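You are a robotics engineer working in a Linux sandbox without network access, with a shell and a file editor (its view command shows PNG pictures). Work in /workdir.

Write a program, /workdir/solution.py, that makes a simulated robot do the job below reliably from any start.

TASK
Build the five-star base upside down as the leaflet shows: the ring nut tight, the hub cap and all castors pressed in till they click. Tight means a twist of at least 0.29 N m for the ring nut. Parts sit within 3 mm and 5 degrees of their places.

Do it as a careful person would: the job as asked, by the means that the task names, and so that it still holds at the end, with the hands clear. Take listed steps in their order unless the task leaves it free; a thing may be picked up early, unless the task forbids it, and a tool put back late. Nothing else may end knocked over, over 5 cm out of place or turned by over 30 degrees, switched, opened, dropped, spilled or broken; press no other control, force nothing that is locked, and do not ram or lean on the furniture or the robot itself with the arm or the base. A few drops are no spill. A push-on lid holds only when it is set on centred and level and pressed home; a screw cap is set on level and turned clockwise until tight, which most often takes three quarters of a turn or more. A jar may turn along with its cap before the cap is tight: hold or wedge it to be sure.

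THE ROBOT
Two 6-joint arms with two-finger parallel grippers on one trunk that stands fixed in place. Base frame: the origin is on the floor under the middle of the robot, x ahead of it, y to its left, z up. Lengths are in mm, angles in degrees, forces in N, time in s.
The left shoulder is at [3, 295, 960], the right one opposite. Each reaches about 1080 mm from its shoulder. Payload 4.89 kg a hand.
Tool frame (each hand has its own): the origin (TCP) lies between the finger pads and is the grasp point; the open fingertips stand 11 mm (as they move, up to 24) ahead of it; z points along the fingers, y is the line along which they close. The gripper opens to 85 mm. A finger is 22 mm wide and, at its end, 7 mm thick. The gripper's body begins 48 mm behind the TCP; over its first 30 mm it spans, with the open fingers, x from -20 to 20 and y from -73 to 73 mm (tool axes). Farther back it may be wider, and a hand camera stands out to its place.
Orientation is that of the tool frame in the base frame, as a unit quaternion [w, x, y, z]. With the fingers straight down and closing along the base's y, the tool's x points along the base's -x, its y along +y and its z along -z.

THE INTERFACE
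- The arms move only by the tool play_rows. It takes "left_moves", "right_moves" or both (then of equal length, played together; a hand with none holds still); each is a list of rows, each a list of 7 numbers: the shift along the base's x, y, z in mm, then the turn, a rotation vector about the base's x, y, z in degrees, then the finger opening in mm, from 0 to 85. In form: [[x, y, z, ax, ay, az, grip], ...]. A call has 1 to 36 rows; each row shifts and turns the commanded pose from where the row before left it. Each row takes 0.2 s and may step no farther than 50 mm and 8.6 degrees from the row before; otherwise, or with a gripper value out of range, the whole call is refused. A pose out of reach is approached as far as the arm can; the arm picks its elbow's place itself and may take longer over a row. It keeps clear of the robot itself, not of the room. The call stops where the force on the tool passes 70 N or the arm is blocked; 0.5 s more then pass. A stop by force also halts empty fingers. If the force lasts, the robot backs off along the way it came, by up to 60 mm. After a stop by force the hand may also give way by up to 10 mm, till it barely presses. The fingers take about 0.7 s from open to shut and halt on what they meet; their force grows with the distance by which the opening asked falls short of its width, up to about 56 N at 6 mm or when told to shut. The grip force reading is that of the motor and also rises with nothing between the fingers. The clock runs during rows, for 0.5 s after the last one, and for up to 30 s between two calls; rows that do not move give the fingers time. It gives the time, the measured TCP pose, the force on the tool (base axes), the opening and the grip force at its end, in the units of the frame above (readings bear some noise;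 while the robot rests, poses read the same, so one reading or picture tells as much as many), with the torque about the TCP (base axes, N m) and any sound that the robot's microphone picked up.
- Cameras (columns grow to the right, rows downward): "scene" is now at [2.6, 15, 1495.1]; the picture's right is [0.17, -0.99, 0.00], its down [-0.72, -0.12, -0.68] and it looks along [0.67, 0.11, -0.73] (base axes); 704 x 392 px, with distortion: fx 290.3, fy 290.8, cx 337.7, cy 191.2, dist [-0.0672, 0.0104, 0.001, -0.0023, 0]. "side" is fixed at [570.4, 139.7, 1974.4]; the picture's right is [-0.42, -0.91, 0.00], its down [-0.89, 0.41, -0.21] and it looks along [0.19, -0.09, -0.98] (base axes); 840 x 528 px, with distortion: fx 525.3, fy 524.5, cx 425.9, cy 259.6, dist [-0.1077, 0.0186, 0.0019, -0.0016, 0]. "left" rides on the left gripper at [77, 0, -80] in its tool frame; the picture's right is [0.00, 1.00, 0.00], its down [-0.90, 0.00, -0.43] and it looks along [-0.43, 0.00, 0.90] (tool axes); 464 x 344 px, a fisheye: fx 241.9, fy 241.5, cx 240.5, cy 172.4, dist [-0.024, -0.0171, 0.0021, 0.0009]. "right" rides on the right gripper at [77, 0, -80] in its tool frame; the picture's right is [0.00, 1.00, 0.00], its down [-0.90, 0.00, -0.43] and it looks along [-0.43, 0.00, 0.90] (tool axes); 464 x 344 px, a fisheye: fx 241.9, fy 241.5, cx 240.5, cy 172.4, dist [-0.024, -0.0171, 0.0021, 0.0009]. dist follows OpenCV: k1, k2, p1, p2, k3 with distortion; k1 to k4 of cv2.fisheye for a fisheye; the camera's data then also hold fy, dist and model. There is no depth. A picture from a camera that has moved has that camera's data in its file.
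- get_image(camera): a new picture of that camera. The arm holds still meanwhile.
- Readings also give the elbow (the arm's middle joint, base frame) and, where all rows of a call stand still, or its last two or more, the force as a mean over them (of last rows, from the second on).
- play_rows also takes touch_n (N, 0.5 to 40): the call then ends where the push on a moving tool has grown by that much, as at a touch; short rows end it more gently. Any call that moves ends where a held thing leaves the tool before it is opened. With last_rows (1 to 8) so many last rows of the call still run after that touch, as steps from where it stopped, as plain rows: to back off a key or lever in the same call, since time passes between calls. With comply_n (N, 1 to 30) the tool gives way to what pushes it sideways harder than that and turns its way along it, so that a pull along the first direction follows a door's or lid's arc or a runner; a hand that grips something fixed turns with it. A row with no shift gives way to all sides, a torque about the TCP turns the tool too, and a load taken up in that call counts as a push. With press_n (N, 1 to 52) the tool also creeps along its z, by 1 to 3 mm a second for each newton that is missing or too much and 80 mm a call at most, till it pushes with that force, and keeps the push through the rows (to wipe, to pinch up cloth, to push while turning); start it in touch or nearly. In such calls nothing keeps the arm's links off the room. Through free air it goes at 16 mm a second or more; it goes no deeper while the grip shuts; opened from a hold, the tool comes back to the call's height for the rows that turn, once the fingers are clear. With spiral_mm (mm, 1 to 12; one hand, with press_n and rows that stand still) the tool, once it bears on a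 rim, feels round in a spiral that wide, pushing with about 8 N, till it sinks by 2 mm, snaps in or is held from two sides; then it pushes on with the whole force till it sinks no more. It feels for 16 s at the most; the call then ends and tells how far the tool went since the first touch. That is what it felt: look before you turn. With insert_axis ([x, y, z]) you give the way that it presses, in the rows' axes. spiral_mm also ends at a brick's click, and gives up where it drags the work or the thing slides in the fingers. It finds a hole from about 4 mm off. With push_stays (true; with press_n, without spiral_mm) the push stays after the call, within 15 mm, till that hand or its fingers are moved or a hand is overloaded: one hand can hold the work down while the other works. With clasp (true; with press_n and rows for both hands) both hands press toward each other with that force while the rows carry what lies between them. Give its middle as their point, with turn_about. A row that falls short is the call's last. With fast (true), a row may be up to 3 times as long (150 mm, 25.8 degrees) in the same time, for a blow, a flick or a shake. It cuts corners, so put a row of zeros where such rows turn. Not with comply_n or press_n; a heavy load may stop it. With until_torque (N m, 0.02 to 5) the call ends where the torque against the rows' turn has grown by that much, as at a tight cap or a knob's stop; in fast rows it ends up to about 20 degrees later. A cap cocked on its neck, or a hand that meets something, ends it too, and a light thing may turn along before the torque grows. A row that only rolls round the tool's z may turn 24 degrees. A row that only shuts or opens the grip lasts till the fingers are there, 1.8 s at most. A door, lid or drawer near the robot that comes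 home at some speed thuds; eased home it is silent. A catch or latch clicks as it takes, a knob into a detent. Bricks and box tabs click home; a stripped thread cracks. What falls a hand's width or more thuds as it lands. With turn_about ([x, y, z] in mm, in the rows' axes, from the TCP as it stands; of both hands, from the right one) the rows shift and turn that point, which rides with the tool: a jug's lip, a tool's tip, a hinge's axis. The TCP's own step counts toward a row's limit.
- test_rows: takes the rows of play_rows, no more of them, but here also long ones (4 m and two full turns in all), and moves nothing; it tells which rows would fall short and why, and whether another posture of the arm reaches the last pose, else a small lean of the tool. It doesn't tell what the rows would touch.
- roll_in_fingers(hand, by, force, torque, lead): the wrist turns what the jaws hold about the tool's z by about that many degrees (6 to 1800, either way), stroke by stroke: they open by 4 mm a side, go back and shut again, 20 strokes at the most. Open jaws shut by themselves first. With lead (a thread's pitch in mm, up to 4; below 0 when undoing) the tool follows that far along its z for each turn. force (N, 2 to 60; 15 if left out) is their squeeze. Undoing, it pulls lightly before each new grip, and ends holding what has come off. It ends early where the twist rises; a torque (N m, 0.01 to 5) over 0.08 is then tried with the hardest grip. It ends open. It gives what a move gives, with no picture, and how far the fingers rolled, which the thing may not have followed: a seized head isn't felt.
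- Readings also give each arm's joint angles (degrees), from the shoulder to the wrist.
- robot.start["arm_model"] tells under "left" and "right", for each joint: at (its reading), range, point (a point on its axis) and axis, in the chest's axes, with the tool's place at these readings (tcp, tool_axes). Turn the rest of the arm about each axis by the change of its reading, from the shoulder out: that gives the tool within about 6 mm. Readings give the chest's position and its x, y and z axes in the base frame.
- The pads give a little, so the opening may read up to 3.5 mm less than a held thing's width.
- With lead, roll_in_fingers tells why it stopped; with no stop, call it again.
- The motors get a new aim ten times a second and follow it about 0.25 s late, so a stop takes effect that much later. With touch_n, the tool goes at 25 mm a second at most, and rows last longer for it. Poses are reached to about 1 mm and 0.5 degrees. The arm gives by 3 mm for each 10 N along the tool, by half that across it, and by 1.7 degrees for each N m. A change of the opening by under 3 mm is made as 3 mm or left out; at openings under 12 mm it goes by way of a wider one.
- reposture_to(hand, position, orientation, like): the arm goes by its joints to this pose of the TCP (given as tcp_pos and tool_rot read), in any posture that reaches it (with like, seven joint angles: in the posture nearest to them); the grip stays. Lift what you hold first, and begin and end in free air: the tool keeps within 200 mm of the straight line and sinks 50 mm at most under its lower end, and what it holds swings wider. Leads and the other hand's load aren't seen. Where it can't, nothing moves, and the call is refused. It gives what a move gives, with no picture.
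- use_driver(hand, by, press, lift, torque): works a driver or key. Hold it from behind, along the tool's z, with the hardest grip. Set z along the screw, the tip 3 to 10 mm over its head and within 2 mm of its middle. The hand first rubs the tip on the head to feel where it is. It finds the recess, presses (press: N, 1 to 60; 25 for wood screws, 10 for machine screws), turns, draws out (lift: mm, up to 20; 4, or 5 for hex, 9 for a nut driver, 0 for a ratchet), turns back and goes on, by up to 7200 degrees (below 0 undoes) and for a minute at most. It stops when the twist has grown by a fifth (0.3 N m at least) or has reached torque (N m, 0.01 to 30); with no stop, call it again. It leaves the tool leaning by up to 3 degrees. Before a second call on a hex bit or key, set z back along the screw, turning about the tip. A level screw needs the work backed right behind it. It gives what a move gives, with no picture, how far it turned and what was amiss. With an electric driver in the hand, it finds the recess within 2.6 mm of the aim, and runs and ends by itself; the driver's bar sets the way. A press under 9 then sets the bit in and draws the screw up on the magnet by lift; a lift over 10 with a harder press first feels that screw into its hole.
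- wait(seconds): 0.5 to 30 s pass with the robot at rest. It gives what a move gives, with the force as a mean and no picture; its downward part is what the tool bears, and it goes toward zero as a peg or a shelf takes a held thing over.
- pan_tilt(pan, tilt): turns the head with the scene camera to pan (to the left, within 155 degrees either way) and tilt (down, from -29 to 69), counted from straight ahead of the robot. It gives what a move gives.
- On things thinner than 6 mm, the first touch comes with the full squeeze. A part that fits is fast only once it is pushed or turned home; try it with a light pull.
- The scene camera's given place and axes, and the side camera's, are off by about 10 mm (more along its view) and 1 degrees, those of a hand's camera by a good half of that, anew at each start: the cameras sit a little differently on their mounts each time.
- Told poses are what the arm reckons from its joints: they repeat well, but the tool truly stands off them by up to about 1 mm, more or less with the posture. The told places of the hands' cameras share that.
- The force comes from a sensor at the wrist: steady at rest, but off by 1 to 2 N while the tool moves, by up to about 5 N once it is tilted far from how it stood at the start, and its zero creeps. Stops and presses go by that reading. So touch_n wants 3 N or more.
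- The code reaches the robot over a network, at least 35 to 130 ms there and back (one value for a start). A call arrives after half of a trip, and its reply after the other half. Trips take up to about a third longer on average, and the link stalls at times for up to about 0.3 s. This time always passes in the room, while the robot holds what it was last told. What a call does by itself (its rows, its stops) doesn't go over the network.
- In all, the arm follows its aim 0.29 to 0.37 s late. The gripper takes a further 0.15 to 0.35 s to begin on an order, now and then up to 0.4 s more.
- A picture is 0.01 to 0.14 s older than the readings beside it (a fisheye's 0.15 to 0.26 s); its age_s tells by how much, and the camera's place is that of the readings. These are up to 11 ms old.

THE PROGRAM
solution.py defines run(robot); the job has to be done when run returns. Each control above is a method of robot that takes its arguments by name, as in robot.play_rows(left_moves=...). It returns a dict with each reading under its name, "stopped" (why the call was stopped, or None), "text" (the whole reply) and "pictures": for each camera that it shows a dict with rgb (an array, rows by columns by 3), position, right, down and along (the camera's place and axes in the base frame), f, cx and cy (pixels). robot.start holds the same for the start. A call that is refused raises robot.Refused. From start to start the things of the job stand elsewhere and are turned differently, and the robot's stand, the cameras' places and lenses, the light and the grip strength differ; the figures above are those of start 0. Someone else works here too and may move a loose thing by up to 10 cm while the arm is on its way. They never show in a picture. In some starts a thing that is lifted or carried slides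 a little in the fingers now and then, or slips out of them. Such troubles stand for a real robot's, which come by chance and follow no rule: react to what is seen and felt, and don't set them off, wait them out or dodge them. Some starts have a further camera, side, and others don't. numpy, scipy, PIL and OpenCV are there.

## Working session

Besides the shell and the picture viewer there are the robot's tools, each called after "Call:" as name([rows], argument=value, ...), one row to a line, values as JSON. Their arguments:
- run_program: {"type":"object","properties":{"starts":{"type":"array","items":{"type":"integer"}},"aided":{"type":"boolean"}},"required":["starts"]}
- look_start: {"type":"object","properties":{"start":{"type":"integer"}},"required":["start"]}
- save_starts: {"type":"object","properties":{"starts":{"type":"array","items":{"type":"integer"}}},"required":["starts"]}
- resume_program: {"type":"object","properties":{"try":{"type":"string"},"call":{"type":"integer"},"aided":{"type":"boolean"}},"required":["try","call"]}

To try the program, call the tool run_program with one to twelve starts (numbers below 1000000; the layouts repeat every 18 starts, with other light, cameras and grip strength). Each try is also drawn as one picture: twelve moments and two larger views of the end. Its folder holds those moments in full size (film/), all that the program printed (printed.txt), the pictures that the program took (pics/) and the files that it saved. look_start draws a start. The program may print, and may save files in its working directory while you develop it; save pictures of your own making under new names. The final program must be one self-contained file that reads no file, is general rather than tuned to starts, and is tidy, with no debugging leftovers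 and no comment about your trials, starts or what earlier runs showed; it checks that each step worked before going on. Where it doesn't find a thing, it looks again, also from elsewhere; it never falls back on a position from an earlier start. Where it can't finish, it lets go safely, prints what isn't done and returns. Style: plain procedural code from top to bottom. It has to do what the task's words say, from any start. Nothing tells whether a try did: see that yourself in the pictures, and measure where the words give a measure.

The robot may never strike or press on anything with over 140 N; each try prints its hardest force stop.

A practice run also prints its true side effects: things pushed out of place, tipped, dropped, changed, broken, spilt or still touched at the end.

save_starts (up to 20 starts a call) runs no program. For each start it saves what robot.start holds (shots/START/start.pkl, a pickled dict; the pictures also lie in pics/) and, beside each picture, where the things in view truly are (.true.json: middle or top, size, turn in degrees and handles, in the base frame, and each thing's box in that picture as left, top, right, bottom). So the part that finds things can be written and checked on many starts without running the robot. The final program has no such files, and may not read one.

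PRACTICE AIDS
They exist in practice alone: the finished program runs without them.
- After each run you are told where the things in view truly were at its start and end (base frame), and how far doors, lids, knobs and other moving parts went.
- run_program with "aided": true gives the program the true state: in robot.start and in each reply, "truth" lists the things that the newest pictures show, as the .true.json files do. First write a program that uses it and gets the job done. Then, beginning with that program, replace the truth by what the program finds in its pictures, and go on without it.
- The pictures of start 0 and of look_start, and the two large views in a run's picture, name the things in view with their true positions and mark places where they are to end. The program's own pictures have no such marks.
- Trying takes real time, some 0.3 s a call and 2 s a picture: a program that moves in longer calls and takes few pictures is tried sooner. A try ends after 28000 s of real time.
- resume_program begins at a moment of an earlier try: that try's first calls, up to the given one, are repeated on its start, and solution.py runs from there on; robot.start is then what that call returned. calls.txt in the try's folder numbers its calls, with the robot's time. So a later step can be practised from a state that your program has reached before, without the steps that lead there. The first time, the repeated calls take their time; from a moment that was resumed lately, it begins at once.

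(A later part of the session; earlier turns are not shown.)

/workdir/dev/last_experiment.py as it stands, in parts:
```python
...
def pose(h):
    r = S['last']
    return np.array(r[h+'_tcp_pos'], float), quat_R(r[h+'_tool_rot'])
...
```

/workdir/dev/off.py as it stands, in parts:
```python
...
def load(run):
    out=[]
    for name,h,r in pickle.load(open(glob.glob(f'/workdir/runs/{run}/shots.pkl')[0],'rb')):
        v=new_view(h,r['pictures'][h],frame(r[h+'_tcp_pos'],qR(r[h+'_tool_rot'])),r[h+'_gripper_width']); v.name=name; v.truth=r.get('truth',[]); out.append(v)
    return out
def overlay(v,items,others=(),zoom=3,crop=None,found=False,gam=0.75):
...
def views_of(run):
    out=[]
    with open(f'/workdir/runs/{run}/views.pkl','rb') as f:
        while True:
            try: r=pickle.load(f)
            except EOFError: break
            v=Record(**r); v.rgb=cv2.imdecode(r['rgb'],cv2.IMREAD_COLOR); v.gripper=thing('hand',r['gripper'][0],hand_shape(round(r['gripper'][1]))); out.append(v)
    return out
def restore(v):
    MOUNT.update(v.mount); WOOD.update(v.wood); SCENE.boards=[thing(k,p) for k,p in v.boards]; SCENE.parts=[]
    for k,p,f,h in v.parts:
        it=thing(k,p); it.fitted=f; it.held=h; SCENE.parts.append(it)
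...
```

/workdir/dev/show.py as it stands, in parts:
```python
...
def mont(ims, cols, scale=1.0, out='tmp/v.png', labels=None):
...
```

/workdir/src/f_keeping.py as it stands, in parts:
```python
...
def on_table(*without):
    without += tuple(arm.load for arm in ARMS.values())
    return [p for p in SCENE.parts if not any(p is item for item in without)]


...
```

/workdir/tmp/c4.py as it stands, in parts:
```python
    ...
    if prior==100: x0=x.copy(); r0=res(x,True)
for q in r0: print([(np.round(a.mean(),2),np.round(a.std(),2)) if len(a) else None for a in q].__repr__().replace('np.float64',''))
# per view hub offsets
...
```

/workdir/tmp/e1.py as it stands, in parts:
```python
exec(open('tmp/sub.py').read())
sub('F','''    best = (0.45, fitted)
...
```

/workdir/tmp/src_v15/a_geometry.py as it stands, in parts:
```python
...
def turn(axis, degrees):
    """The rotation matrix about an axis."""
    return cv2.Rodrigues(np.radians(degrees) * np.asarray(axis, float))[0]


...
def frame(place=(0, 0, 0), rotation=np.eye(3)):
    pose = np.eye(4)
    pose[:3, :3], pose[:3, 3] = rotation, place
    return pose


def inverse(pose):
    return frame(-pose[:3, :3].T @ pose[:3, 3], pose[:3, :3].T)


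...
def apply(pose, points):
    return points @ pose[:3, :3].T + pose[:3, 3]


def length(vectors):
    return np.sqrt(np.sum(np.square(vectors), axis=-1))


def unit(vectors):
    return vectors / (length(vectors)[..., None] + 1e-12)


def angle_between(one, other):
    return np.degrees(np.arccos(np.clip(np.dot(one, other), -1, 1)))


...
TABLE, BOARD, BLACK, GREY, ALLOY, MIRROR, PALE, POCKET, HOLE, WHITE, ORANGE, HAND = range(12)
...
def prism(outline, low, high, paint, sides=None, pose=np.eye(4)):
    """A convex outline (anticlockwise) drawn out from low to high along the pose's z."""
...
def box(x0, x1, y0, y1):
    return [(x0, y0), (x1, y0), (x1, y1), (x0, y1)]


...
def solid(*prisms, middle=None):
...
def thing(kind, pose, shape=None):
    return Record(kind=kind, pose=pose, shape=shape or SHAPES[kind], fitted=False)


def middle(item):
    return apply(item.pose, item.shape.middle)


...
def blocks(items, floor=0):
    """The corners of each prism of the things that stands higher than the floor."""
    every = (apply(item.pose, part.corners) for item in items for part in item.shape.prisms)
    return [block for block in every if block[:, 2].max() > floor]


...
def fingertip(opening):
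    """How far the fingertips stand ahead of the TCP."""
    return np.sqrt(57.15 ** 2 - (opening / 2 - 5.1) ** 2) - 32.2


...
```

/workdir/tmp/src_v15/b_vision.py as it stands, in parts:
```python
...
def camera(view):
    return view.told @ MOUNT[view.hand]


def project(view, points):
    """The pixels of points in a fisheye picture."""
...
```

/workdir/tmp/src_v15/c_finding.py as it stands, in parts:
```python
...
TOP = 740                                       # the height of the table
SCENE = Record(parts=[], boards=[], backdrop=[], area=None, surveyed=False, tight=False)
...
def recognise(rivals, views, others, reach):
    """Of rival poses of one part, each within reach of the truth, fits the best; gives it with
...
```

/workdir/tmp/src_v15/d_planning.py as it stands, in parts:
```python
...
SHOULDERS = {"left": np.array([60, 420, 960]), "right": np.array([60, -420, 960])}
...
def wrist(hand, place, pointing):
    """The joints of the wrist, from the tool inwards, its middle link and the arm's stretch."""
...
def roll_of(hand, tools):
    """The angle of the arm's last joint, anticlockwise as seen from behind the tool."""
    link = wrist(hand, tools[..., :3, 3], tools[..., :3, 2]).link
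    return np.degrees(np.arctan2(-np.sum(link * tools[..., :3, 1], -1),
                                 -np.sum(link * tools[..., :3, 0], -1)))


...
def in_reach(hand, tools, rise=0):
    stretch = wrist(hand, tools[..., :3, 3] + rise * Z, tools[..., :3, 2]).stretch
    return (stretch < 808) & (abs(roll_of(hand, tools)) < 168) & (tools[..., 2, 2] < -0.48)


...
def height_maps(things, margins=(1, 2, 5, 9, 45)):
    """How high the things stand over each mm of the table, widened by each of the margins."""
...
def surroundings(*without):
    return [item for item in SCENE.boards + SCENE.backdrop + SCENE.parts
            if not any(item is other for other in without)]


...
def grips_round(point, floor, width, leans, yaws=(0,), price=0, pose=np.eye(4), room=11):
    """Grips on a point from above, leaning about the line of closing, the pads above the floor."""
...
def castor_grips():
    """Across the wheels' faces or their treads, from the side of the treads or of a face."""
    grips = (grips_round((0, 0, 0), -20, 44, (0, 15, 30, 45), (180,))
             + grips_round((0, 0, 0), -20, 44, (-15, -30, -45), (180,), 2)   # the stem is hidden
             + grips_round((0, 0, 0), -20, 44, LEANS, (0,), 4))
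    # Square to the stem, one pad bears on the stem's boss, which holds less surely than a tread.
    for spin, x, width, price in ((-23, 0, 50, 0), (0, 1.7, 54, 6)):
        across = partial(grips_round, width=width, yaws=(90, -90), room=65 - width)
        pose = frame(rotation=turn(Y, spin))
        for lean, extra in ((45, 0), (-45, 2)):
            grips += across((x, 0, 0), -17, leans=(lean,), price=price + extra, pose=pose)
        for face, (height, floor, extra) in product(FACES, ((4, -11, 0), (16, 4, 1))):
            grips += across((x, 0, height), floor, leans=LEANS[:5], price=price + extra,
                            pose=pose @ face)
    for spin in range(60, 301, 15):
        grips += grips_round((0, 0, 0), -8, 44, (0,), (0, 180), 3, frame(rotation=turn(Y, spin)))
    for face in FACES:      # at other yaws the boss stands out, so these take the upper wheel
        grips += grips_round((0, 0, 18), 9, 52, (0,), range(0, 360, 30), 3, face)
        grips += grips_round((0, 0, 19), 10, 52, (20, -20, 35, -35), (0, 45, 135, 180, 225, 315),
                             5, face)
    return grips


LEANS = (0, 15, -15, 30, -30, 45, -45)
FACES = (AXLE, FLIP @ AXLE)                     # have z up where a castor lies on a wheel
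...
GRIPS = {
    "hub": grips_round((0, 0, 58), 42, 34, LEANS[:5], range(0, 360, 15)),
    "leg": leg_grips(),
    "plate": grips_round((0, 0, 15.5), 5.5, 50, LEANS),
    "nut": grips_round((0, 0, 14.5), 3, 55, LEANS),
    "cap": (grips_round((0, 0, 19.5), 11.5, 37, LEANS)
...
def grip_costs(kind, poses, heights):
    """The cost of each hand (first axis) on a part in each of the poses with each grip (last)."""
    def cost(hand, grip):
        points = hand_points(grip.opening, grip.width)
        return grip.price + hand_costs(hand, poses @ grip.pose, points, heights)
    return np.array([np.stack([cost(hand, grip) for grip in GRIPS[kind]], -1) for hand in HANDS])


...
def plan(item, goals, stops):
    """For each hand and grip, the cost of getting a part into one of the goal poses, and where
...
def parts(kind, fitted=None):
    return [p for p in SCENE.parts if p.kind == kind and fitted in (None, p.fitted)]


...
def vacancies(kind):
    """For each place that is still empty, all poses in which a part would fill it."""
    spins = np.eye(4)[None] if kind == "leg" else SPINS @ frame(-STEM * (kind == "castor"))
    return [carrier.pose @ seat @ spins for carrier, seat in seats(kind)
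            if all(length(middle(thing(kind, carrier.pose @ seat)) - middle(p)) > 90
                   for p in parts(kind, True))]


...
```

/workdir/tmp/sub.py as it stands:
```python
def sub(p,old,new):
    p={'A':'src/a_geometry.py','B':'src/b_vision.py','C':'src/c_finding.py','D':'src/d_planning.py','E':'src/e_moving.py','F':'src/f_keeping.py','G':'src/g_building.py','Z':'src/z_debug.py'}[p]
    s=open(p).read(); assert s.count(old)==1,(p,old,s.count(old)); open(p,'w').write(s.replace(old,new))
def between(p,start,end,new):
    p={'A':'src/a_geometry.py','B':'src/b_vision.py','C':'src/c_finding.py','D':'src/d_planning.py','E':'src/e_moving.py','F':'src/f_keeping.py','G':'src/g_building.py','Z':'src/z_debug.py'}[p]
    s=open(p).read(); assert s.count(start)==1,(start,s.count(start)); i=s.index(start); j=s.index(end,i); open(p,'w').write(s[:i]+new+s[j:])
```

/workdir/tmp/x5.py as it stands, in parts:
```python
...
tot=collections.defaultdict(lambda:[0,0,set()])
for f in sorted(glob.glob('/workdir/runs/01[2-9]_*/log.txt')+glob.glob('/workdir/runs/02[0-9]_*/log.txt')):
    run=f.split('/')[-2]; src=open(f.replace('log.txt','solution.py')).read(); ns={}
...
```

```bash
cd /workdir; sed -i "s#'/workdir/runs/01\[2-9\]_\*/log.txt'#'/workdir/runs/01[2-9]_*/log.txt'#" tmp/x5.py; python3 tmp/x5.py 2>&1 | cut -c1-200; sed -n 600,660p runs/019_start46/log.txt | grep -vE "search|check" | cut -c1-150 | sed -n 8,32p
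```

```text
012_start18 641.3 lift 16 castor faces 0 after 3.0 s rows 26 moved [-68.  125.6  46.2] he held thing left the tool; the comman 
012_start22 91.1 lift 1 hub 0 after 2.2 s rows 10 moved [-99.9  59.1  23.2] he held thing left the tool; the comman 
013_start39 92.3 lift 1 hub 115 after 2.7 s rows 10 moved [-66.3 -75.2  32.5] he held thing left the tool; the comman 
013_start39 1733.7 lift 29 castor treads deep 122 after 2.2 s rows 18 moved [-14.   61.6  39.4] he held thing left the tool; the comman 
016_start35 678.7 lift 17 castor treads deep 114 after 2.6 s rows 21 moved [-25.1 147.8  46.7] he held thing left the tool; the comman 
017_start35 230.9 lift 6 leg 0 after 2.3 s rows 33 moved [-11.8 -80.7  23.7] he held thing left the tool; the comman 
017_start35 798.8 lift 20 castor treads shallow 54 after 1.7 s rows 24 moved [-27.7  27.7  56.5] he held thing left the tool; the comman 
017_start38 115.5 lift 2 leg 0 after 1.5 s rows 22 moved [ 15.5 -32.3  23.6] he held thing left the tool; the comman 
017_start38 302.2 lift 6 leg 2 after 1.9 s rows 30 moved [ 10.2 -70.3  25.3] he held thing left the tool; the comman 
017_start40 852.1 lift 21 castor treads shallow 48 after 2.8 s rows 17 moved [ 11.  188.6  36.4] tool; the comman heard: thud, thud, thud
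019_start46 924.3 lift 22 castor treads shallow 48 after 2.5 s rows 24 moved [-69.8 112.2  46. ] he held thing left the tool; the comman 
019_start52 152.6 lift 3 leg 0 after 2.6 s rows 24 moved [  58.7 -183.7   38.4] he held thing left the tool; the comman 
019_start53 177.4 lift 4 leg 0 after 1.7 s rows 23 moved [  9.9 -52.9  24.2] he held thing left the tool; the comman 
019_start53 848.6 lift 20 castor treads shallow 54 after 1.2 s rows 25 moved [ 0.1  0.  59.8] he held thing left the tool; the comman 
hub [37, 2]
leg [174, 5]
plate [29, 0]
nut [29, 0]
cap [31, 0]
bush [161, 0]
castor faces [32, 1]
castor treads deep [155, 2]
castor treads shallow [31, 4]
 858.1    . r 7 [648.3 112.4 958.2] lean 0 roll -62 F [ 0.3  1.  -0.1] Mz 0.0 w 85.0  
 858.1    view 108 right
 858.1 base 0.66 11 moved [-0.3  1.2  0. ] [-0.  -0.  -0.3]
 858.1 stock {'hub': 1, 'plate': 1, 'leg': 5, 'castor': 5, 'nut': 1, 'bush': 5, 'cap': 1}
 858.1 choice left 8.2 True 14 castor [577.4 217.6 761.5] z[ 0.87  0.5  -0.01] yaw -60.0
 868.9    . r 15 [ 560.  -559.4  999.9] lean 0 roll 30 F [-0.3  0.6 -0.2] Mz -0.03 w 85.0  
 871.8    . l 11 [578.8 217.7 840. ] lean 0 roll 7 F [ 0.7  0.3 -0.1] Mz 0.05 w 85.0  
 871.8    view 109 left
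 874.2    . l 8 [582.4 222.3 830.4] lean 0 roll 52 F [1.6 0.3 0. ] Mz 0.05 w 85.0  
 874.2    view 110 left
 874.2 inspect 0.69 castor [577.9 217.7 760.8] z[ 0.86  0.5  -0.01] yaw -59.9 moved [ 0.5  0.  -0.7] [0.  0.2 0.1]
 874.2 choice left 8.2 True 14 castor [577.9 217.7 760.8] z[ 0.86  0.5  -0.01] yaw -59.9
 880.0    . l 11 [580.6 221.6 808.1] lean 46 roll 36 F [ 2.5  1.  -0.2] Mz -0.12 w 65.1  
 882.6    . l 10 touch_=5 [581.7 222.7 766.7] lean 46 roll 36 F [ 1.9  0.4 -0.1] Mz -0.11 w 65.1  
 884.7    . l 1 [581.7 222.8 766.8] lean 46 roll 36 F [2.  0.4 0.1] Mz -0.09 w 50.8  
 889.9    . l 22 [711.5 533.7 860.9] lean 49 roll 6 F [ 0.  -1.7 -1.3] Mz 0.23 w 50.8  
 889.9    view 111 left
 889.9 hold 0.65 moved [ 0.4 -0.  -0.8] [ 0.  -0.2 -0.1]
 889.9 base 0.79 11 moved [ 0.9 -1.5 -0. ] [-0.  -0.   0.4]
 889.9 carrier 0.9 moved [-0.5 -0.  -0. ] [ 0. -0.  0.]
 892.9    . l 6 [692.5 515.2 846.4] lean 50 roll 7 F [-0.5 -1.1 -0.9] Mz 0.19 w 50.8  
 896.0    . l 13 touch_=5 [692.1 515.5 819.8] lean 49 roll 7 F [ 0.7 -0.8  1.7] Mz 0.17 w 50.8 the force on the tool changed by as much 
 896.0 left 3.1 [ 0.1 -0.1]
 897.7    . l 5 press_=25 [692.  515.5 818.3] lean 50 roll 7 F [ 3.3 -0.9 23. ] Mz 0.3 w 50.8  heard: snap
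 900.0    . l 1 [692.1 515.5 818.3] lean 50 roll 7 F [-0.3 -1.3  0. ] Mz 0.16 w 65.1  
```

```bash
cd /workdir; python3 - <<'EOF'
exec(open('dev/off.py').read())
ims=[];labs=[]
for run,i in (('019_start46',113),('019_start46',114),('019_start53',105),('019_start53',106),('019_start49',84),('019_start49',85)):
    V=views_of(run); v=V[i]; restore(v)
    held=[p for p in SCENE.parts if p.held]
    eye=camera(v)
    it=held[0] if held else min([p for p in SCENE.parts if not p.fitted],key=lambda p:angle_between(unit(middle(p)-eye[:3,3]),eye[:3,2]))
    a=overlay(v,[it],SCENE.parts,zoom=4,crop=400,gam=0.55)
    im=cv2.resize((255*(v.rgb/255.)**0.55).astype(np.uint8),None,fx=4,fy=4,interpolation=cv2.INTER_CUBIC); c=project(v,middle(it))*4
    ims+=[cv2.getRectSubPix(im,(400,400),(float(c[0]),float(c[1]))),a]; labs+=[run[-2:]+':%d'%i]*2
mont(ims,4,labels=labs)
EOF
```

```text
(no output)
```

View /workdir/tmp/v.png

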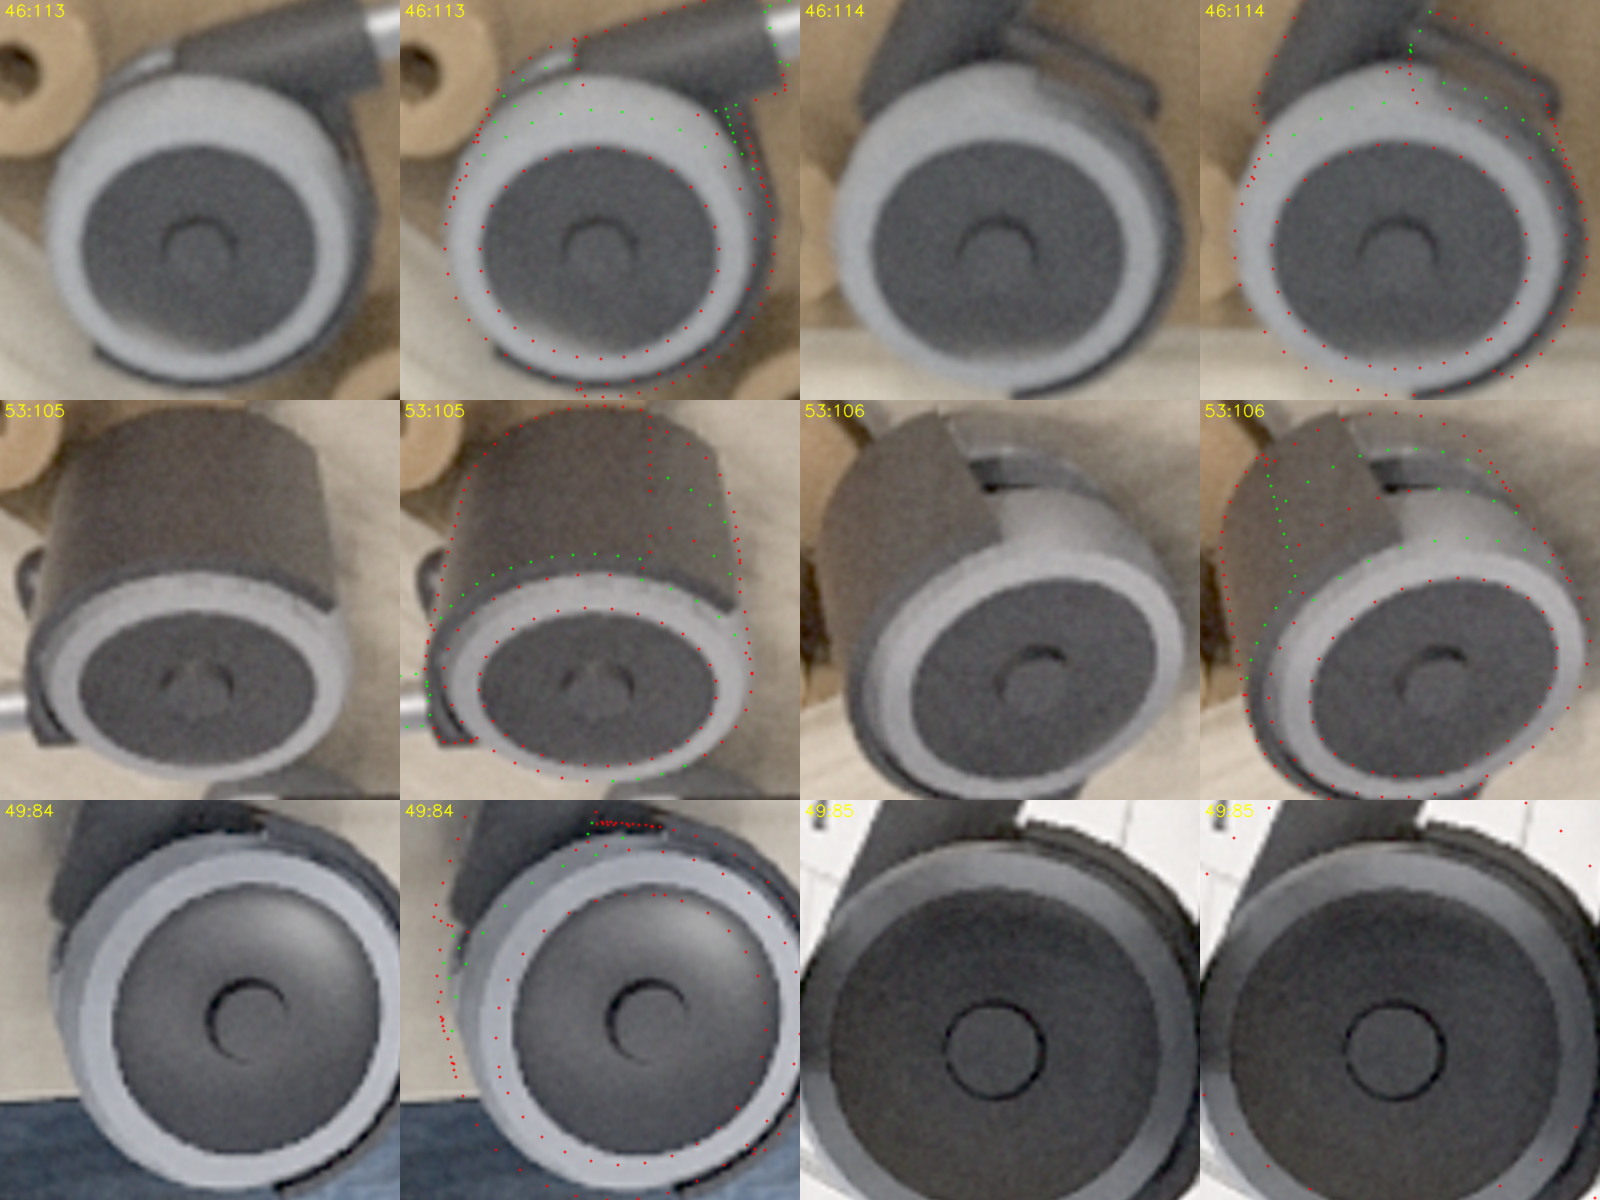

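```bash
cd /workdir; cat > tmp/x8.py <<'EOF'
exec(open('dev/off.py').read())
import glob,re
G=GRIPS['castor']
def tag(g):
    P=apply(g.pose,np.array([(x,0,fingertip(g.width)) for x in (-11,11)])); s=np.sign(g.pose[1,2])
    return 'faces' if abs(g.pose[1,1])>.9 else 'deep' if (P[:,1]*s).max()>5 else 'shallow'
T=np.array([tag(g) for g in G]); print([(i,t,G[i].price) for i,t in enumerate(T) if i<60 and (i<18 or i%5==3)])
for f in sorted(glob.glob('runs/01[7-9]_*/log.txt')):
    run=f.split('/')[1]; L=open(f).read().splitlines(); V=None; last=None
    for k,l in enumerate(L):
        m=re.match(r'\s*[\d.]+    view (\d+)',l)
        if m: last=int(m[1])
        m=re.match(r'\s*([\d.]+) choice (\w+) (\S+) (\w+) (\d+) castor \[(.*?)\]',l)
        if m and T[int(m[5])]=='shallow' and 'inspect' in L[k-1]:
            V=V or views_of(run); restore(V[last]); pos=np.array(m[6].split(),float)
            it=min(parts('castor',False),key=lambda p:length(middle(p)-pos))
            it.pose=recognise([it],[V[last-1],V[last]],on_table(it),16)[1].pose
            goals=np.concatenate(vacancies('castor')); way=plan(it,goals,2)
            c=(grip_costs('castor',it.pose[None],height_maps(surroundings(it)))+way.ahead[:,None])[:,0]
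            print(run,m[1],m[3],m[4],m[5],pos,{t:(round(c[:,T==t].min(),1),int(np.flatnonzero(T==t)[c[:,T==t].min(0).argmin()])) for t in ('shallow','deep','faces')},flush=True)
EOF
timeout 560 python3 tmp/x8.py
```

```text
[(0, np.str_('faces'), 0), (1, np.str_('faces'), 0), (2, np.str_('faces'), 0), (3, np.str_('faces'), 0), (4, np.str_('faces'), 2), (5, np.str_('faces'), 2), (6, np.str_('faces'), 2), (7, np.str_('faces'), 4), (8, np.str_('faces'), 4), (9, np.str_('faces'), 4), (10, np.str_('faces'), 4), (11, np.str_('faces'), 4), (12, np.str_('faces'), 4), (13, np.str_('faces'), 4), (14, np.str_('deep'), 0), (15, np.str_('deep'), 0), (16, np.str_('deep'), 2), (17, np.str_('deep'), 2), (18, np.str_('deep'), 0), (23, np.str_('deep'), 0), (28, np.str_('shallow'), 1), (33, np.str_('shallow'), 1), (38, np.str_('deep'), 0), (43, np.str_('deep'), 0), (48, np.str_('shallow'), 1), (53, np.str_('shallow'), 1), (58, np.str_('deep'), 6)]Traceback (most recent call last):
  File "/workdir/tmp/x8.py", line 18, in <module>
    goals=np.concatenate(vacancies('castor')); way=plan(it,goals,2)
                                                   ~~~~^^^^^^^^^^^^
  File "/workdir/src/d_planning.py", line 288, in plan
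    rests = stopovers(kind, heights) if stops else []
            ~~~~~~~~~^^^^^^^^^^^^^^^
  File "/workdir/src/d_planning.py", line 263, in stopovers
    for spot, (lean, _) in product(free_spots(heights), RESTS[kind][:2 if kind in ROUND else 4]):
                                   ~~~~~~~~~~^^^^^^^^^
  File "/workdir/src/d_planning.py", line 245, in free_spots
    free[:int(SCENE.area[0, 0] - CORNER[0])] = 0
              ~~~~~~~~~~^^^^^^
TypeError: 'NoneType' object is not subscriptable
```

```bash
cd /workdir; cat > tmp/x9.py <<'EOF'
exec(open('dev/off.py').read())
import glob,re
rows_=[]
for f in sorted(glob.glob('runs/01[2-9]_*/views.pkl')):
    run=f.split('/')[1]
    with open(f,'rb') as fh:
        import pickle
        i=0
        while True:
            try: r=pickle.load(fh)
            except EOFError: break
            pose=r['gripper'][0]; w=wrist(r['hand'],pose[:3,3],pose[:3,2])
            rows_.append((length((w.joints[0]-SHOULDERS[r['hand']])[:2]),w.stretch,run,i,r['hand'],pose[:3,3].round(),w.joints[0].round(),w.joints[3].round())); i+=1
rows_.sort(key=lambda r:r[0])
for r in rows_[:14]: print(round(r[0]),round(r[1]),*r[2:])
V=views_of('019_start46'); 
for i in (97,98):
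    pose=V[i].gripper.pose; w=wrist('left',pose[:3,3],pose[:3,2]); print(i,pose[:3,3],pose[:3,2].round(2),w.joints.round(),w.stretch,length((w.joints[0]-SHOULDERS['left'])[:2]))
EOF
timeout 560 python3 tmp/x9.py; grep -n "818\.\|819\." runs/019_start46/calls.txt | cut -c1-400 | head
```

```text
266 148 019_start46 98 left [497. 355. 864.] [ 326.  422. 1021.] [188. 496. 963.]
281 166 019_start46 97 left [512. 360. 862.] [ 341.  428. 1020.] [204. 503. 961.]
336 238 019_start46 129 left [511. 299. 860.] [ 339.  232. 1017.] [294. 377. 946.]
347 241 018_start42 89 left [568. 314. 860.] [ 406.  402. 1018.] [287. 501. 957.]
347 233 019_start46 84 right [ 525. -362.  820.] [ 405. -378. 1030.] [ 284. -483.  983.]
364 369 014_start25 49 left [647. 434. 946.] [418. 357. 929.] [398. 490. 830.]
372 276 019_start50 99 left [613. 441. 861.] [ 430.  461. 1018.] [304. 547. 948.]
375 278 018_start45 115 left [609. 339. 861.] [ 434.  395. 1019.] [326. 501. 950.]
376 276 017_start38 136 left [604. 329. 859.] [ 436.  403. 1017.] [322. 507. 951.]
392 408 014_start27 45 left [684. 371. 967.] [446. 350. 926.] [440. 485. 828.]
394 300 016_start35 127 left [612. 330. 860.] [ 441.  319. 1031.] [359. 446. 960.]
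394 300 016_start35 99 left [612. 330. 860.] [ 441.  318. 1031.] [359. 446. 960.]
395 309 016_start35 100 left [612. 331. 930.] [ 441.  318. 1101.] [ 359.  446. 1030.]
396 302 016_start35 113 left [613. 330. 861.] [ 442.  319. 1032.] [360. 446. 961.]
97 [511.7 360.4 862.1] [ 0.71 -0.28 -0.65] [[ 341.  428. 1020.]
 [ 271.  388.  961.]
 [ 237.  446.  961.]
 [ 204.  503.  961.]
 [ 182.  491.  961.]] 166.03993318621076 281.18855918524713
98 [496.9 355.3 863.5] [ 0.71 -0.27 -0.65] [[ 326.  422. 1021.]
 [ 256.  380.  963.]
 [ 222.  438.  963.]
 [ 188.  496.  963.]
 [ 168.  484.  962.]] 148.26828898357962 265.6477856378236
384:384 818.8 s play_rows
385:385 819.6 s play_rows
386:386 819.7 s get_image
```

```bash
cd /workdir; grep -n "SCENE.area\b.*=" src/*.py | head; sed -n '/def find_furniture/,/^def /p' src/c_finding.py
```

```text
src/c_finding.py:268:    SCENE.area = np.array([(front, right[1, 3] - 230), (left[0, 3] + 240, left[1, 3] + 190)])
src/d_planning.py:245:    free[:int(SCENE.area[0, 0] - CORNER[0])] = 0
def find_furniture(views):
    """Finds the table's front edge and the two boards with what stands on them."""
    points = lattice(np.array([780, 140, TOP + 9.0]), (370, 800), 2)
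    warmth = mosaic(views, points, "warmth")[0]
    brown = np.uint8((warmth > 0.22) & (warmth < 0.7))
    for operation, size in ((cv2.MORPH_OPEN, 5), (cv2.MORPH_CLOSE, 25)):
        brown = cv2.morphologyEx(brown, operation, np.ones((size, size)))
    lines = cv2.findContours(brown, cv2.RETR_EXTERNAL, cv2.CHAIN_APPROX_SIMPLE)[0]
    if len(lines) < 2:
        raise RuntimeError("the boards aren't in sight")
    poses = []
    for line in sorted(lines, key=cv2.contourArea)[-2:]:
        centre, _, yaw = cv2.minAreaRect(np.float32(points[line[:, 0, 1], line[:, 0, 0], :2]))
        poses.append(frame([*centre, TOP], turn(Z, wrapped(yaw, 90))))
    right, left = sorted(poses, key=lambda pose: pose[1, 3])
    SCENE.boards = [thing("leg board", left), thing("castor board", right)]
    warmth, seen = mosaic(views, points - 9 * Z, "warmth")
    wood = ((warmth > -0.15) & (seen > 0))[:, 250:550].mean(1)
    front = points[np.argmax(wood > 0.5), 0, 0]
    SCENE.area = np.array([(front, right[1, 3] - 230), (left[0, 3] + 240, left[1, 3] + 190)])
    # What lies behind the boards is not part of the job.
    rear, inner = left[:2, 3] + (218, -150)
    steps = [(rear - 45, inner - 300, 30), (rear, 1000, 70), (rear + 60, 1000, 300)]
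    SCENE.backdrop = [thing("backdrop", frame(TOP * Z), solid(
        *[prism(box(x, 1340, -800, y), 0, height, BOARD) for x, y, height in steps]))]
```

```bash
cd /workdir; cat >> dev/off.py <<'EOF'
def restore_area():
    left,right=[b.pose for b in SCENE.boards]; front=left[0,3]-225
    SCENE.area = np.array([(front, right[1, 3] - 230), (left[0, 3] + 240, left[1, 3] + 190)])
    rear, inner = left[:2, 3] + (218, -150)
    steps = [(rear - 45, inner - 300, 30), (rear, 1000, 70), (rear + 60, 1000, 300)]
    SCENE.backdrop = [thing("backdrop", frame(TOP * Z), solid(*[prism(box(x, 1340, -800, y), 0, height, BOARD) for x, y, height in steps]))]
EOF
sed -i 's/restore(V\[last\]);/restore(V[last]); restore_area();/' tmp/x8.py; timeout 570 python3 tmp/x8.py | tail -n +2 | sed 's/np.float64//g'
```

```text
017_start35 720.9 12.4 False 53 [ 812.3 -156.   770. ] {'shallow': ((12.4), 53), 'deep': ((13.7), 44), 'faces': ((inf), 0)}
017_start35 787.0 14.1 False 54 [917.3 -54.9 767.3] {'shallow': ((14.1), 54), 'deep': ((14.9), 44), 'faces': ((inf), 0)}
017_start35 858.5 21.7 False 197 [946.7 -37.5 761.1] {'shallow': ((21.7), 197), 'deep': ((inf), 14), 'faces': ((inf), 0)}
017_start38 1055.5 12.2 False 33 [ 793.5 -177.8  770.1] {'shallow': ((12.2), 33), 'deep': ((14.9), 27), 'faces': ((inf), 0)}
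017_start40 841.3 12.3 False 48 [ 706.1 -179.8  769.3] {'shallow': ((12.3), 48), 'deep': ((23.0), 47), 'faces': ((inf), 0)}
017_start41 735.2 12.2 False 48 [680.5 -31.9 769.6] {'shallow': ((12.2), 48), 'deep': ((inf), 14), 'faces': ((inf), 0)}
018_start42 773.6 12.3 False 53 [ 773.8 -285.2  770.3] {'shallow': ((12.3), 53), 'deep': ((inf), 14), 'faces': ((inf), 0)}
018_start42 839.9 12.9 False 49 [897.3 -71.9 760.6] {'shallow': ((12.9), 49), 'deep': ((13.6), 39), 'faces': ((inf), 0)}
018_start43 675.5 12.2 False 48 [ 748.5 -238.   769. ] {'shallow': ((12.3), 48), 'deep': ((inf), 14), 'faces': ((inf), 0)}
018_start43 742.0 21.5 False 158 [953.  -26.1 761.3] {'shallow': ((21.5), 158), 'deep': ((inf), 14), 'faces': ((inf), 0)}
018_start45 785.9 14.9 False 48 [ 849.6 -146.7  770. ] {'shallow': ((14.9), 48), 'deep': ((inf), 14), 'faces': ((inf), 0)}
018_start45 859.6 12.5 False 53 [ 846.7 -343.6  770.5] {'shallow': ((12.3), 53), 'deep': ((inf), 14), 'faces': ((inf), 0)}
018_start45 930.7 12.5 False 53 [859.6 -96.6 770.4] {'shallow': ((12.4), 53), 'deep': ((25.1), 87), 'faces': ((inf), 0)}
019_start46 913.5 16.1 False 48 [ 793.1 -127.3  769.5] {'shallow': ((12.1), 48), 'deep': ((inf), 14), 'faces': ((inf), 0)}
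019_start47 848.8 13.1 False 48 [807.1 -62.4 760.8] {'shallow': ((13.2), 48), 'deep': ((13.6), 39), 'faces': ((inf), 0)}
019_start48 923.6 12.7 False 49 [890.1 -71.2 769.9] {'shallow': ((12.7), 49), 'deep': ((inf), 14), 'faces': ((inf), 0)}
019_start49 872.2 16.3 False 53 [ 708.4 -224.9  770.8] {'shallow': ((12.4), 53), 'deep': ((inf), 14), 'faces': ((inf), 0)}
019_start50 648.0 20.9 False 202 [965.8 -23.9 765.5] {'shallow': ((20.9), 202), 'deep': ((inf), 14), 'faces': ((inf), 0)}
019_start50 765.4 12.3 False 48 [ 751.8 -117.8  770. ] {'shallow': ((12.3), 48), 'deep': ((13.0), 38), 'faces': ((inf), 0)}
019_start50 835.7 12.4 False 48 [777.3 -54.4 769.8] {'shallow': ((12.4), 48), 'deep': ((inf), 14), 'faces': ((inf), 0)}
019_start50 902.1 20.6 False 202 [965.9  67.4 761.7] {'shallow': ((20.6), 202), 'deep': ((21.4), 61), 'faces': ((inf), 0)}
019_start52 866.0 12.1 False 48 [ 803.4 -194.4  770.1] {'shallow': ((12.1), 48), 'deep': ((12.8), 38), 'faces': ((inf), 0)}
019_start53 771.7 12.5 False 53 [ 812.6 -156.3  769.9] {'shallow': ((12.4), 53), 'deep': ((13.1), 43), 'faces': ((inf), 0)}
019_start53 838.1 14.1 False 54 [917.1 -54.6 767.4] {'shallow': ((14.1), 54), 'deep': ((14.8), 44), 'faces': ((inf), 0)}
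019_start53 895.8 14.2 False 50 [900.4 -39.2 765.7] {'shallow': ((14.2), 50), 'deep': ((14.3), 40), 'faces': ((inf), 0)}
```

```bash
cd /workdir; cp -r src tmp/src_v16; cat > tmp/e2.py <<'EOF'
exec(open('tmp/sub.py').read())
sub('D','''    return (stretch < 808) & (abs(roll_of(hand, tools)) < 168) & (tools[..., 2, 2] < -0.48)''',
'''    return ((190 < stretch) & (stretch < 808) & (abs(roll_of(hand, tools)) < 168)
            & (tools[..., 2, 2] < -0.48))''')
between('D','''    # Square to the stem, one pad''','''    for spin in range(60, 301, 15):''','''    # Square to the stem, one pad bears on the stem's boss, which holds less surely than a tread.
    for spin, x, width, price in ((-23, 0, 50, 0), (0, 1.7, 54, 6)):
        across = partial(grips_round, width=width, yaws=(90, -90), room=65 - width)
        pose = frame(rotation=turn(Y, spin))
        for lean, extra in ((45, 0), (-45, 2)):
            grips += across((x, 0, 0), -17, leans=(lean,), price=price + extra, pose=pose)
        for face, (height, floor, extra) in product(FACES, ((4, -11, 0), (16, 4, 5))):
            grips += across((x, 0, height), floor, leans=LEANS[:5], price=price + extra,
                            pose=pose @ face)
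    for spin, face in product((-45, -68), FACES):
        grips += grips_round((0, 0, 4), -11, 50, LEANS[:5], (90, -90), 0.5,
                             frame(rotation=turn(Y, spin)) @ face, 15)
''')
sub('D','''(0,), range(0, 360, 30), 3, face)''','''(0,), range(0, 360, 30), 7, face)''')
sub('D','''                             5, face)''','''                             9, face)''')
EOF
python3 tmp/e2.py; sed -n '/^def castor_grips/,/^LEANS/p' src/d_planning.py
cat > tmp/x10.py <<'EOF'
exec(open('dev/off.py').read())
import glob,re
old={}; exec(''.join(open('tmp/src_v16/'+n).read() for n in ('a_geometry.py','b_vision.py','c_finding.py','d_planning.py')),old)
G=GRIPS['castor']
def tag(g):
    P=apply(g.pose,np.array([(x,0,fingertip(g.width)) for x in (-11,11)])); s=np.sign(g.pose[1,2])
    return 'faces' if abs(g.pose[1,1])>.9 else 'deep' if (P[:,1]*s).max()>5 else 'shallow'
T=np.array([tag(g) for g in G]); T0=np.array([tag(g) for g in old['GRIPS']['castor']]); print(len(T0),len(T))
for f in sorted(glob.glob('runs/01[7-9]_*/log.txt')):
    run=f.split('/')[1]; L=open(f).read().splitlines(); V=None; last=None
    for k,l in enumerate(L):
        m=re.match(r'\s*[\d.]+    view (\d+)',l)
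        if m: last=int(m[1])
        m=re.match(r'\s*([\d.]+) choice (\w+) (\S+) (\w+) (\d+) castor \[(.*?)\]',l)
        if m and T0[int(m[5])]=='shallow' and 'inspect' in L[k-1]:
            V=V or views_of(run); restore(V[last]); restore_area(); pos=np.array(m[6].split(),float)
            it=min(parts('castor',False),key=lambda p:length(middle(p)-pos))
            it.pose=recognise([it],[V[last-1],V[last]],on_table(it),16)[1].pose
            goals=np.concatenate(vacancies('castor')); way=plan(it,goals,2)
            c=(grip_costs('castor',it.pose[None],height_maps(surroundings(it)))+way.ahead[:,None])[:,0]
            print(run,m[1],m[3],m[5],pos,{t:(float(round(c[:,T==t].min(),1)),int(np.flatnonzero(T==t)[c[:,T==t].min(0).argmin()])) for t in ('shallow','deep')},flush=True)
EOF
timeout 570 python3 tmp/x10.py
```

```text
def castor_grips():
    """Across the wheels' faces or their treads, from the side of the treads or of a face."""
    grips = (grips_round((0, 0, 0), -20, 44, (0, 15, 30, 45), (180,))
             + grips_round((0, 0, 0), -20, 44, (-15, -30, -45), (180,), 2)   # the stem is hidden
             + grips_round((0, 0, 0), -20, 44, LEANS, (0,), 4))
    # Square to the stem, one pad bears on the stem's boss, which holds less surely than a tread.
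    for spin, x, width, price in ((-23, 0, 50, 0), (0, 1.7, 54, 6)):
        across = partial(grips_round, width=width, yaws=(90, -90), room=65 - width)
        pose = frame(rotation=turn(Y, spin))
        for lean, extra in ((45, 0), (-45, 2)):
            grips += across((x, 0, 0), -17, leans=(lean,), price=price + extra, pose=pose)
        for face, (height, floor, extra) in product(FACES, ((4, -11, 0), (16, 4, 5))):
            grips += across((x, 0, height), floor, leans=LEANS[:5], price=price + extra,
                            pose=pose @ face)
    for spin, face in product((-45, -68), FACES):
        grips += grips_round((0, 0, 4), -11, 50, LEANS[:5], (90, -90), 0.5,
                             frame(rotation=turn(Y, spin)) @ face, 15)
    for spin in range(60, 301, 15):
        grips += grips_round((0, 0, 0), -8, 44, (0,), (0, 180), 3, frame(rotation=turn(Y, spin)))
    for face in FACES:      # at other yaws the boss stands out, so these take the upper wheel
        grips += grips_round((0, 0, 18), 9, 52, (0,), range(0, 360, 30), 7, face)
        grips += grips_round((0, 0, 19), 10, 52, (20, -20, 35, -35), (0, 45, 135, 180, 225, 315),
                             9, face)
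    return grips


LEANS = (0, 15, -15, 30, -30, 45, -45)
208 248
017_start35 720.9 12.4 53 [ 812.3 -156.   770. ] {'shallow': (20.4, 53), 'deep': (13.7, 44)}
017_start35 787.0 14.1 54 [917.3 -54.9 767.3] {'shallow': (22.1, 54), 'deep': (13.3, 138)}
017_start35 858.5 21.7 197 [946.7 -37.5 761.1] {'shallow': (29.7, 237), 'deep': (inf, 14)}
017_start38 1055.5 12.2 33 [ 793.5 -177.8  770.1] {'shallow': (20.2, 33), 'deep': (14.9, 27)}
017_start40 841.3 12.3 48 [ 706.1 -179.8  769.3] {'shallow': (20.3, 48), 'deep': (12.0, 119)}
017_start41 735.2 12.2 48 [680.5 -31.9 769.6] {'shallow': (20.2, 48), 'deep': (11.3, 112)}
018_start42 773.6 12.3 53 [ 773.8 -285.2  770.3] {'shallow': (20.3, 53), 'deep': (11.6, 137)}
018_start42 839.9 12.9 49 [897.3 -71.9 760.6] {'shallow': (20.9, 49), 'deep': (12.6, 133)}
018_start43 675.5 12.2 48 [ 748.5 -238.   769. ] {'shallow': (20.3, 48), 'deep': (12.4, 132)}
018_start43 742.0 21.5 158 [953.  -26.1 761.3] {'shallow': (29.5, 198), 'deep': (inf, 14)}
018_start45 785.9 14.9 48 [ 849.6 -146.7  770. ] {'shallow': (22.9, 48), 'deep': (11.5, 132)}
018_start45 859.6 12.5 53 [ 846.7 -343.6  770.5] {'shallow': (20.3, 53), 'deep': (12.4, 132)}
018_start45 930.7 12.5 53 [859.6 -96.6 770.4] {'shallow': (20.4, 53), 'deep': (25.1, 87)}
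019_start46 913.5 16.1 48 [ 793.1 -127.3  769.5] {'shallow': (20.2, 48), 'deep': (inf, 14)}
019_start47 848.8 13.1 48 [807.1 -62.4 760.8] {'shallow': (21.2, 48), 'deep': (13.6, 39)}
019_start48 923.6 12.7 49 [890.1 -71.2 769.9] {'shallow': (20.7, 49), 'deep': (11.8, 133)}
019_start49 872.2 16.3 53 [ 708.4 -224.9  770.8] {'shallow': (20.4, 53), 'deep': (11.7, 137)}
019_start50 648.0 20.9 202 [965.8 -23.9 765.5] {'shallow': (28.9, 242), 'deep': (inf, 14)}
019_start50 765.4 12.3 48 [ 751.8 -117.8  770. ] {'shallow': (20.3, 48), 'deep': (13.0, 38)}
019_start50 835.7 12.4 48 [777.3 -54.4 769.8] {'shallow': (20.4, 48), 'deep': (12.0, 137)}
019_start50 902.1 20.6 202 [965.9  67.4 761.7] {'shallow': (28.6, 242), 'deep': (21.4, 61)}
019_start52 866.0 12.1 48 [ 803.4 -194.4  770.1] {'shallow': (20.1, 48), 'deep': (11.2, 132)}
019_start53 771.7 12.5 53 [ 812.6 -156.3  769.9] {'shallow': (20.4, 53), 'deep': (13.1, 43)}
019_start53 838.1 14.1 54 [917.1 -54.6 767.4] {'shallow': (22.1, 54), 'deep': (14.8, 44)}
019_start53 895.8 14.2 50 [900.4 -39.2 765.7] {'shallow': (22.2, 50), 'deep': (14.3, 40)}
```

```bash
cd /workdir; cat > tmp/e3.py <<'EOF'
exec(open('tmp/sub.py').read())
sub('D','''((4, -11, 0), (16, 4, 5))''','''((4, -11, 0), (16, 4, 3))''')
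sub('D','''(0,), range(0, 360, 30), 7, face)''','''(0,), range(0, 360, 30), 5, face)''')
sub('D','''                             9, face)''','''                             7, face)''')
EOF
python3 tmp/e3.py; python3 - <<'EOF'
exec(open('dev/off.py').read())
it=thing('castor',np.eye(4)); G=GRIPS['castor']
pts=[]
for b in blocks([it]):
    n=len(b)//2; lo,hi=b[:n],b[n:]
    for a,c,d,e in zip(lo,np.roll(lo,1,0),hi,np.roll(hi,1,0)):
        for s in np.linspace(0,1,25):
            for t in np.linspace(0,1,25): pts.append((1-t)*((1-s)*a+s*c)+t*((1-s)*d+s*e))
pts=np.array(pts)
for i in [18,19,20,21,22,38,43]+list(range(102,142)):
    g=G[i]; P=apply(inverse(g.pose),pts); out=[]
    for half in (11,15):
        m=(abs(P[:,0])<half)&(P[:,2]<fingertip(g.width)); out.append((round(P[m,1].min(),1),round(P[m,1].max(),1)))
    print(i,g.width,g.opening,[tuple(map(float,o)) for o in out],'tip',round(fingertip(g.width),1),'top',round(P[:,2].min(),1))
EOF
```

```text
18 50 65 [(-24.8, 28.0), (-24.8, 28.0)] tip 21.4 top -11.1
19 50 65 [(-24.8, 28.0), (-24.8, 28.0)] tip 21.4 top -13.6
20 50 65 [(-24.8, 28.0), (-24.8, 28.0)] tip 21.4 top -13.9
21 50 65 [(-24.8, 28.0), (-24.8, 28.0)] tip 21.4 top -16.3
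22 50 65 [(-24.8, 28.0), (-24.8, 28.0)] tip 21.4 top -17.5
38 50 65 [(-24.8, 28.0), (-24.8, 28.0)] tip 21.4 top -11.1
43 50 65 [(-28.0, 24.8), (-28.0, 24.8)] tip 21.4 top -11.1
102 50 65 [(-24.7, 27.9), (-24.7, 27.9)] tip 21.4 top -11.1
103 50 65 [(-24.7, 27.9), (-24.7, 27.9)] tip 21.4 top -13.6
104 50 65 [(-24.7, 27.9), (-24.7, 27.9)] tip 21.4 top -13.6
105 50 65 [(-24.7, 27.9), (-24.7, 27.9)] tip 21.4 top -16.8
106 50 65 [(-24.7, 27.9), (-24.7, 27.9)] tip 21.4 top -16.5
107 50 65 [(-27.9, 24.7), (-27.9, 24.7)] tip 21.4 top -11.1
108 50 65 [(-27.9, 24.7), (-27.9, 24.7)] tip 21.4 top -13.6
109 50 65 [(-27.9, 24.7), (-27.9, 24.7)] tip 21.4 top -13.6
110 50 65 [(-27.9, 24.7), (-27.9, 24.7)] tip 21.4 top -16.5
111 50 65 [(-27.9, 24.7), (-27.9, 24.7)] tip 21.4 top -16.8
112 50 65 [(-24.7, 27.9), (-24.7, 27.9)] tip 21.4 top -11.1
113 50 65 [(-24.7, 27.9), (-24.7, 27.9)] tip 21.4 top -13.6
114 50 65 [(-24.7, 27.9), (-24.7, 27.9)] tip 21.4 top -13.6
115 50 65 [(-24.7, 27.9), (-24.7, 27.9)] tip 21.4 top -16.5
116 50 65 [(-24.7, 27.9), (-24.7, 27.9)] tip 21.4 top -16.8
117 50 65 [(-27.9, 24.7), (-27.9, 24.7)] tip 21.4 top -11.1
118 50 65 [(-27.9, 24.7), (-27.9, 24.7)] tip 21.4 top -13.6
119 50 65 [(-27.9, 24.7), (-27.9, 24.7)] tip 21.4 top -13.6
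120 50 65 [(-27.9, 24.7), (-27.9, 24.7)] tip 21.4 top -16.8
121 50 65 [(-27.9, 24.7), (-27.9, 24.7)] tip 21.4 top -16.5
122 50 65 [(-24.7, 27.9), (-24.7, 27.9)] tip 21.4 top -11.1
123 50 65 [(-24.7, 27.9), (-24.7, 27.9)] tip 21.4 top -13.9
124 50 65 [(-24.7, 27.9), (-24.7, 27.9)] tip 21.4 top -13.7
125 50 65 [(-24.7, 27.9), (-24.7, 27.9)] tip 21.4 top -17.4
126 50 65 [(-24.7, 27.9), (-24.7, 27.9)] tip 21.4 top -16.4
127 50 65 [(-27.9, 24.7), (-27.9, 24.7)] tip 21.4 top -11.1
128 50 65 [(-27.9, 24.7), (-27.9, 24.7)] tip 21.4 top -13.7
129 50 65 [(-27.9, 24.7), (-27.9, 24.7)] tip 21.4 top -13.9
130 50 65 [(-27.9, 24.7), (-27.9, 24.7)] tip 21.4 top -16.4
131 50 65 [(-27.9, 24.7), (-27.9, 24.7)] tip 21.4 top -17.4
132 50 65 [(-24.7, 27.9), (-24.7, 27.9)] tip 21.4 top -11.1
133 50 65 [(-24.7, 27.9), (-24.7, 27.9)] tip 21.4 top -13.7
134 50 65 [(-24.7, 27.9), (-24.7, 27.9)] tip 21.4 top -13.9
135 50 65 [(-24.7, 27.9), (-24.7, 27.9)] tip 21.4 top -16.4
136 50 65 [(-24.7, 27.9), (-24.7, 27.9)] tip 21.4 top -17.4
137 50 65 [(-27.9, 24.7), (-27.9, 24.7)] tip 21.4 top -11.1
138 50 65 [(-27.9, 24.7), (-27.9, 24.7)] tip 21.4 top -13.9
139 50 65 [(-27.9, 24.7), (-27.9, 24.7)] tip 21.4 top -13.7
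140 50 65 [(-27.9, 24.7), (-27.9, 24.7)] tip 21.4 top -17.4
141 50 65 [(-27.9, 24.7), (-27.9, 24.7)] tip 21.4 top -16.4
```

```bash
cd /workdir; python3 - <<'EOF'
exec(open('dev/off.py').read())
ims=[];labs=[]
for run,i in (('019_start46',114),('019_start53',105),('019_start49',85),('019_start46',111),('019_start46',110),('019_start53',106)):
    V=views_of(run); v=V[i]; restore(v)
    held=[p for p in SCENE.parts if p.held]
    eye=camera(v)
    it=held[0] if held else min([p for p in SCENE.parts if not p.fitted],key=lambda p:angle_between(unit(middle(p)-eye[:3,3]),eye[:3,2]))
    im=cv2.resize((255*(v.rgb/255.)**0.5).astype(np.uint8),None,fx=2.6,fy=2.6,interpolation=cv2.INTER_CUBIC); c=project(v,middle(it))*2.6
    ims+=[cv2.getRectSubPix(im,(500,500),(float(c[0]),float(c[1])))]; labs+=[run[-2:]+':%d'%i]
mont(ims,3,labels=labs)
EOF
```

```text
(no output)
```

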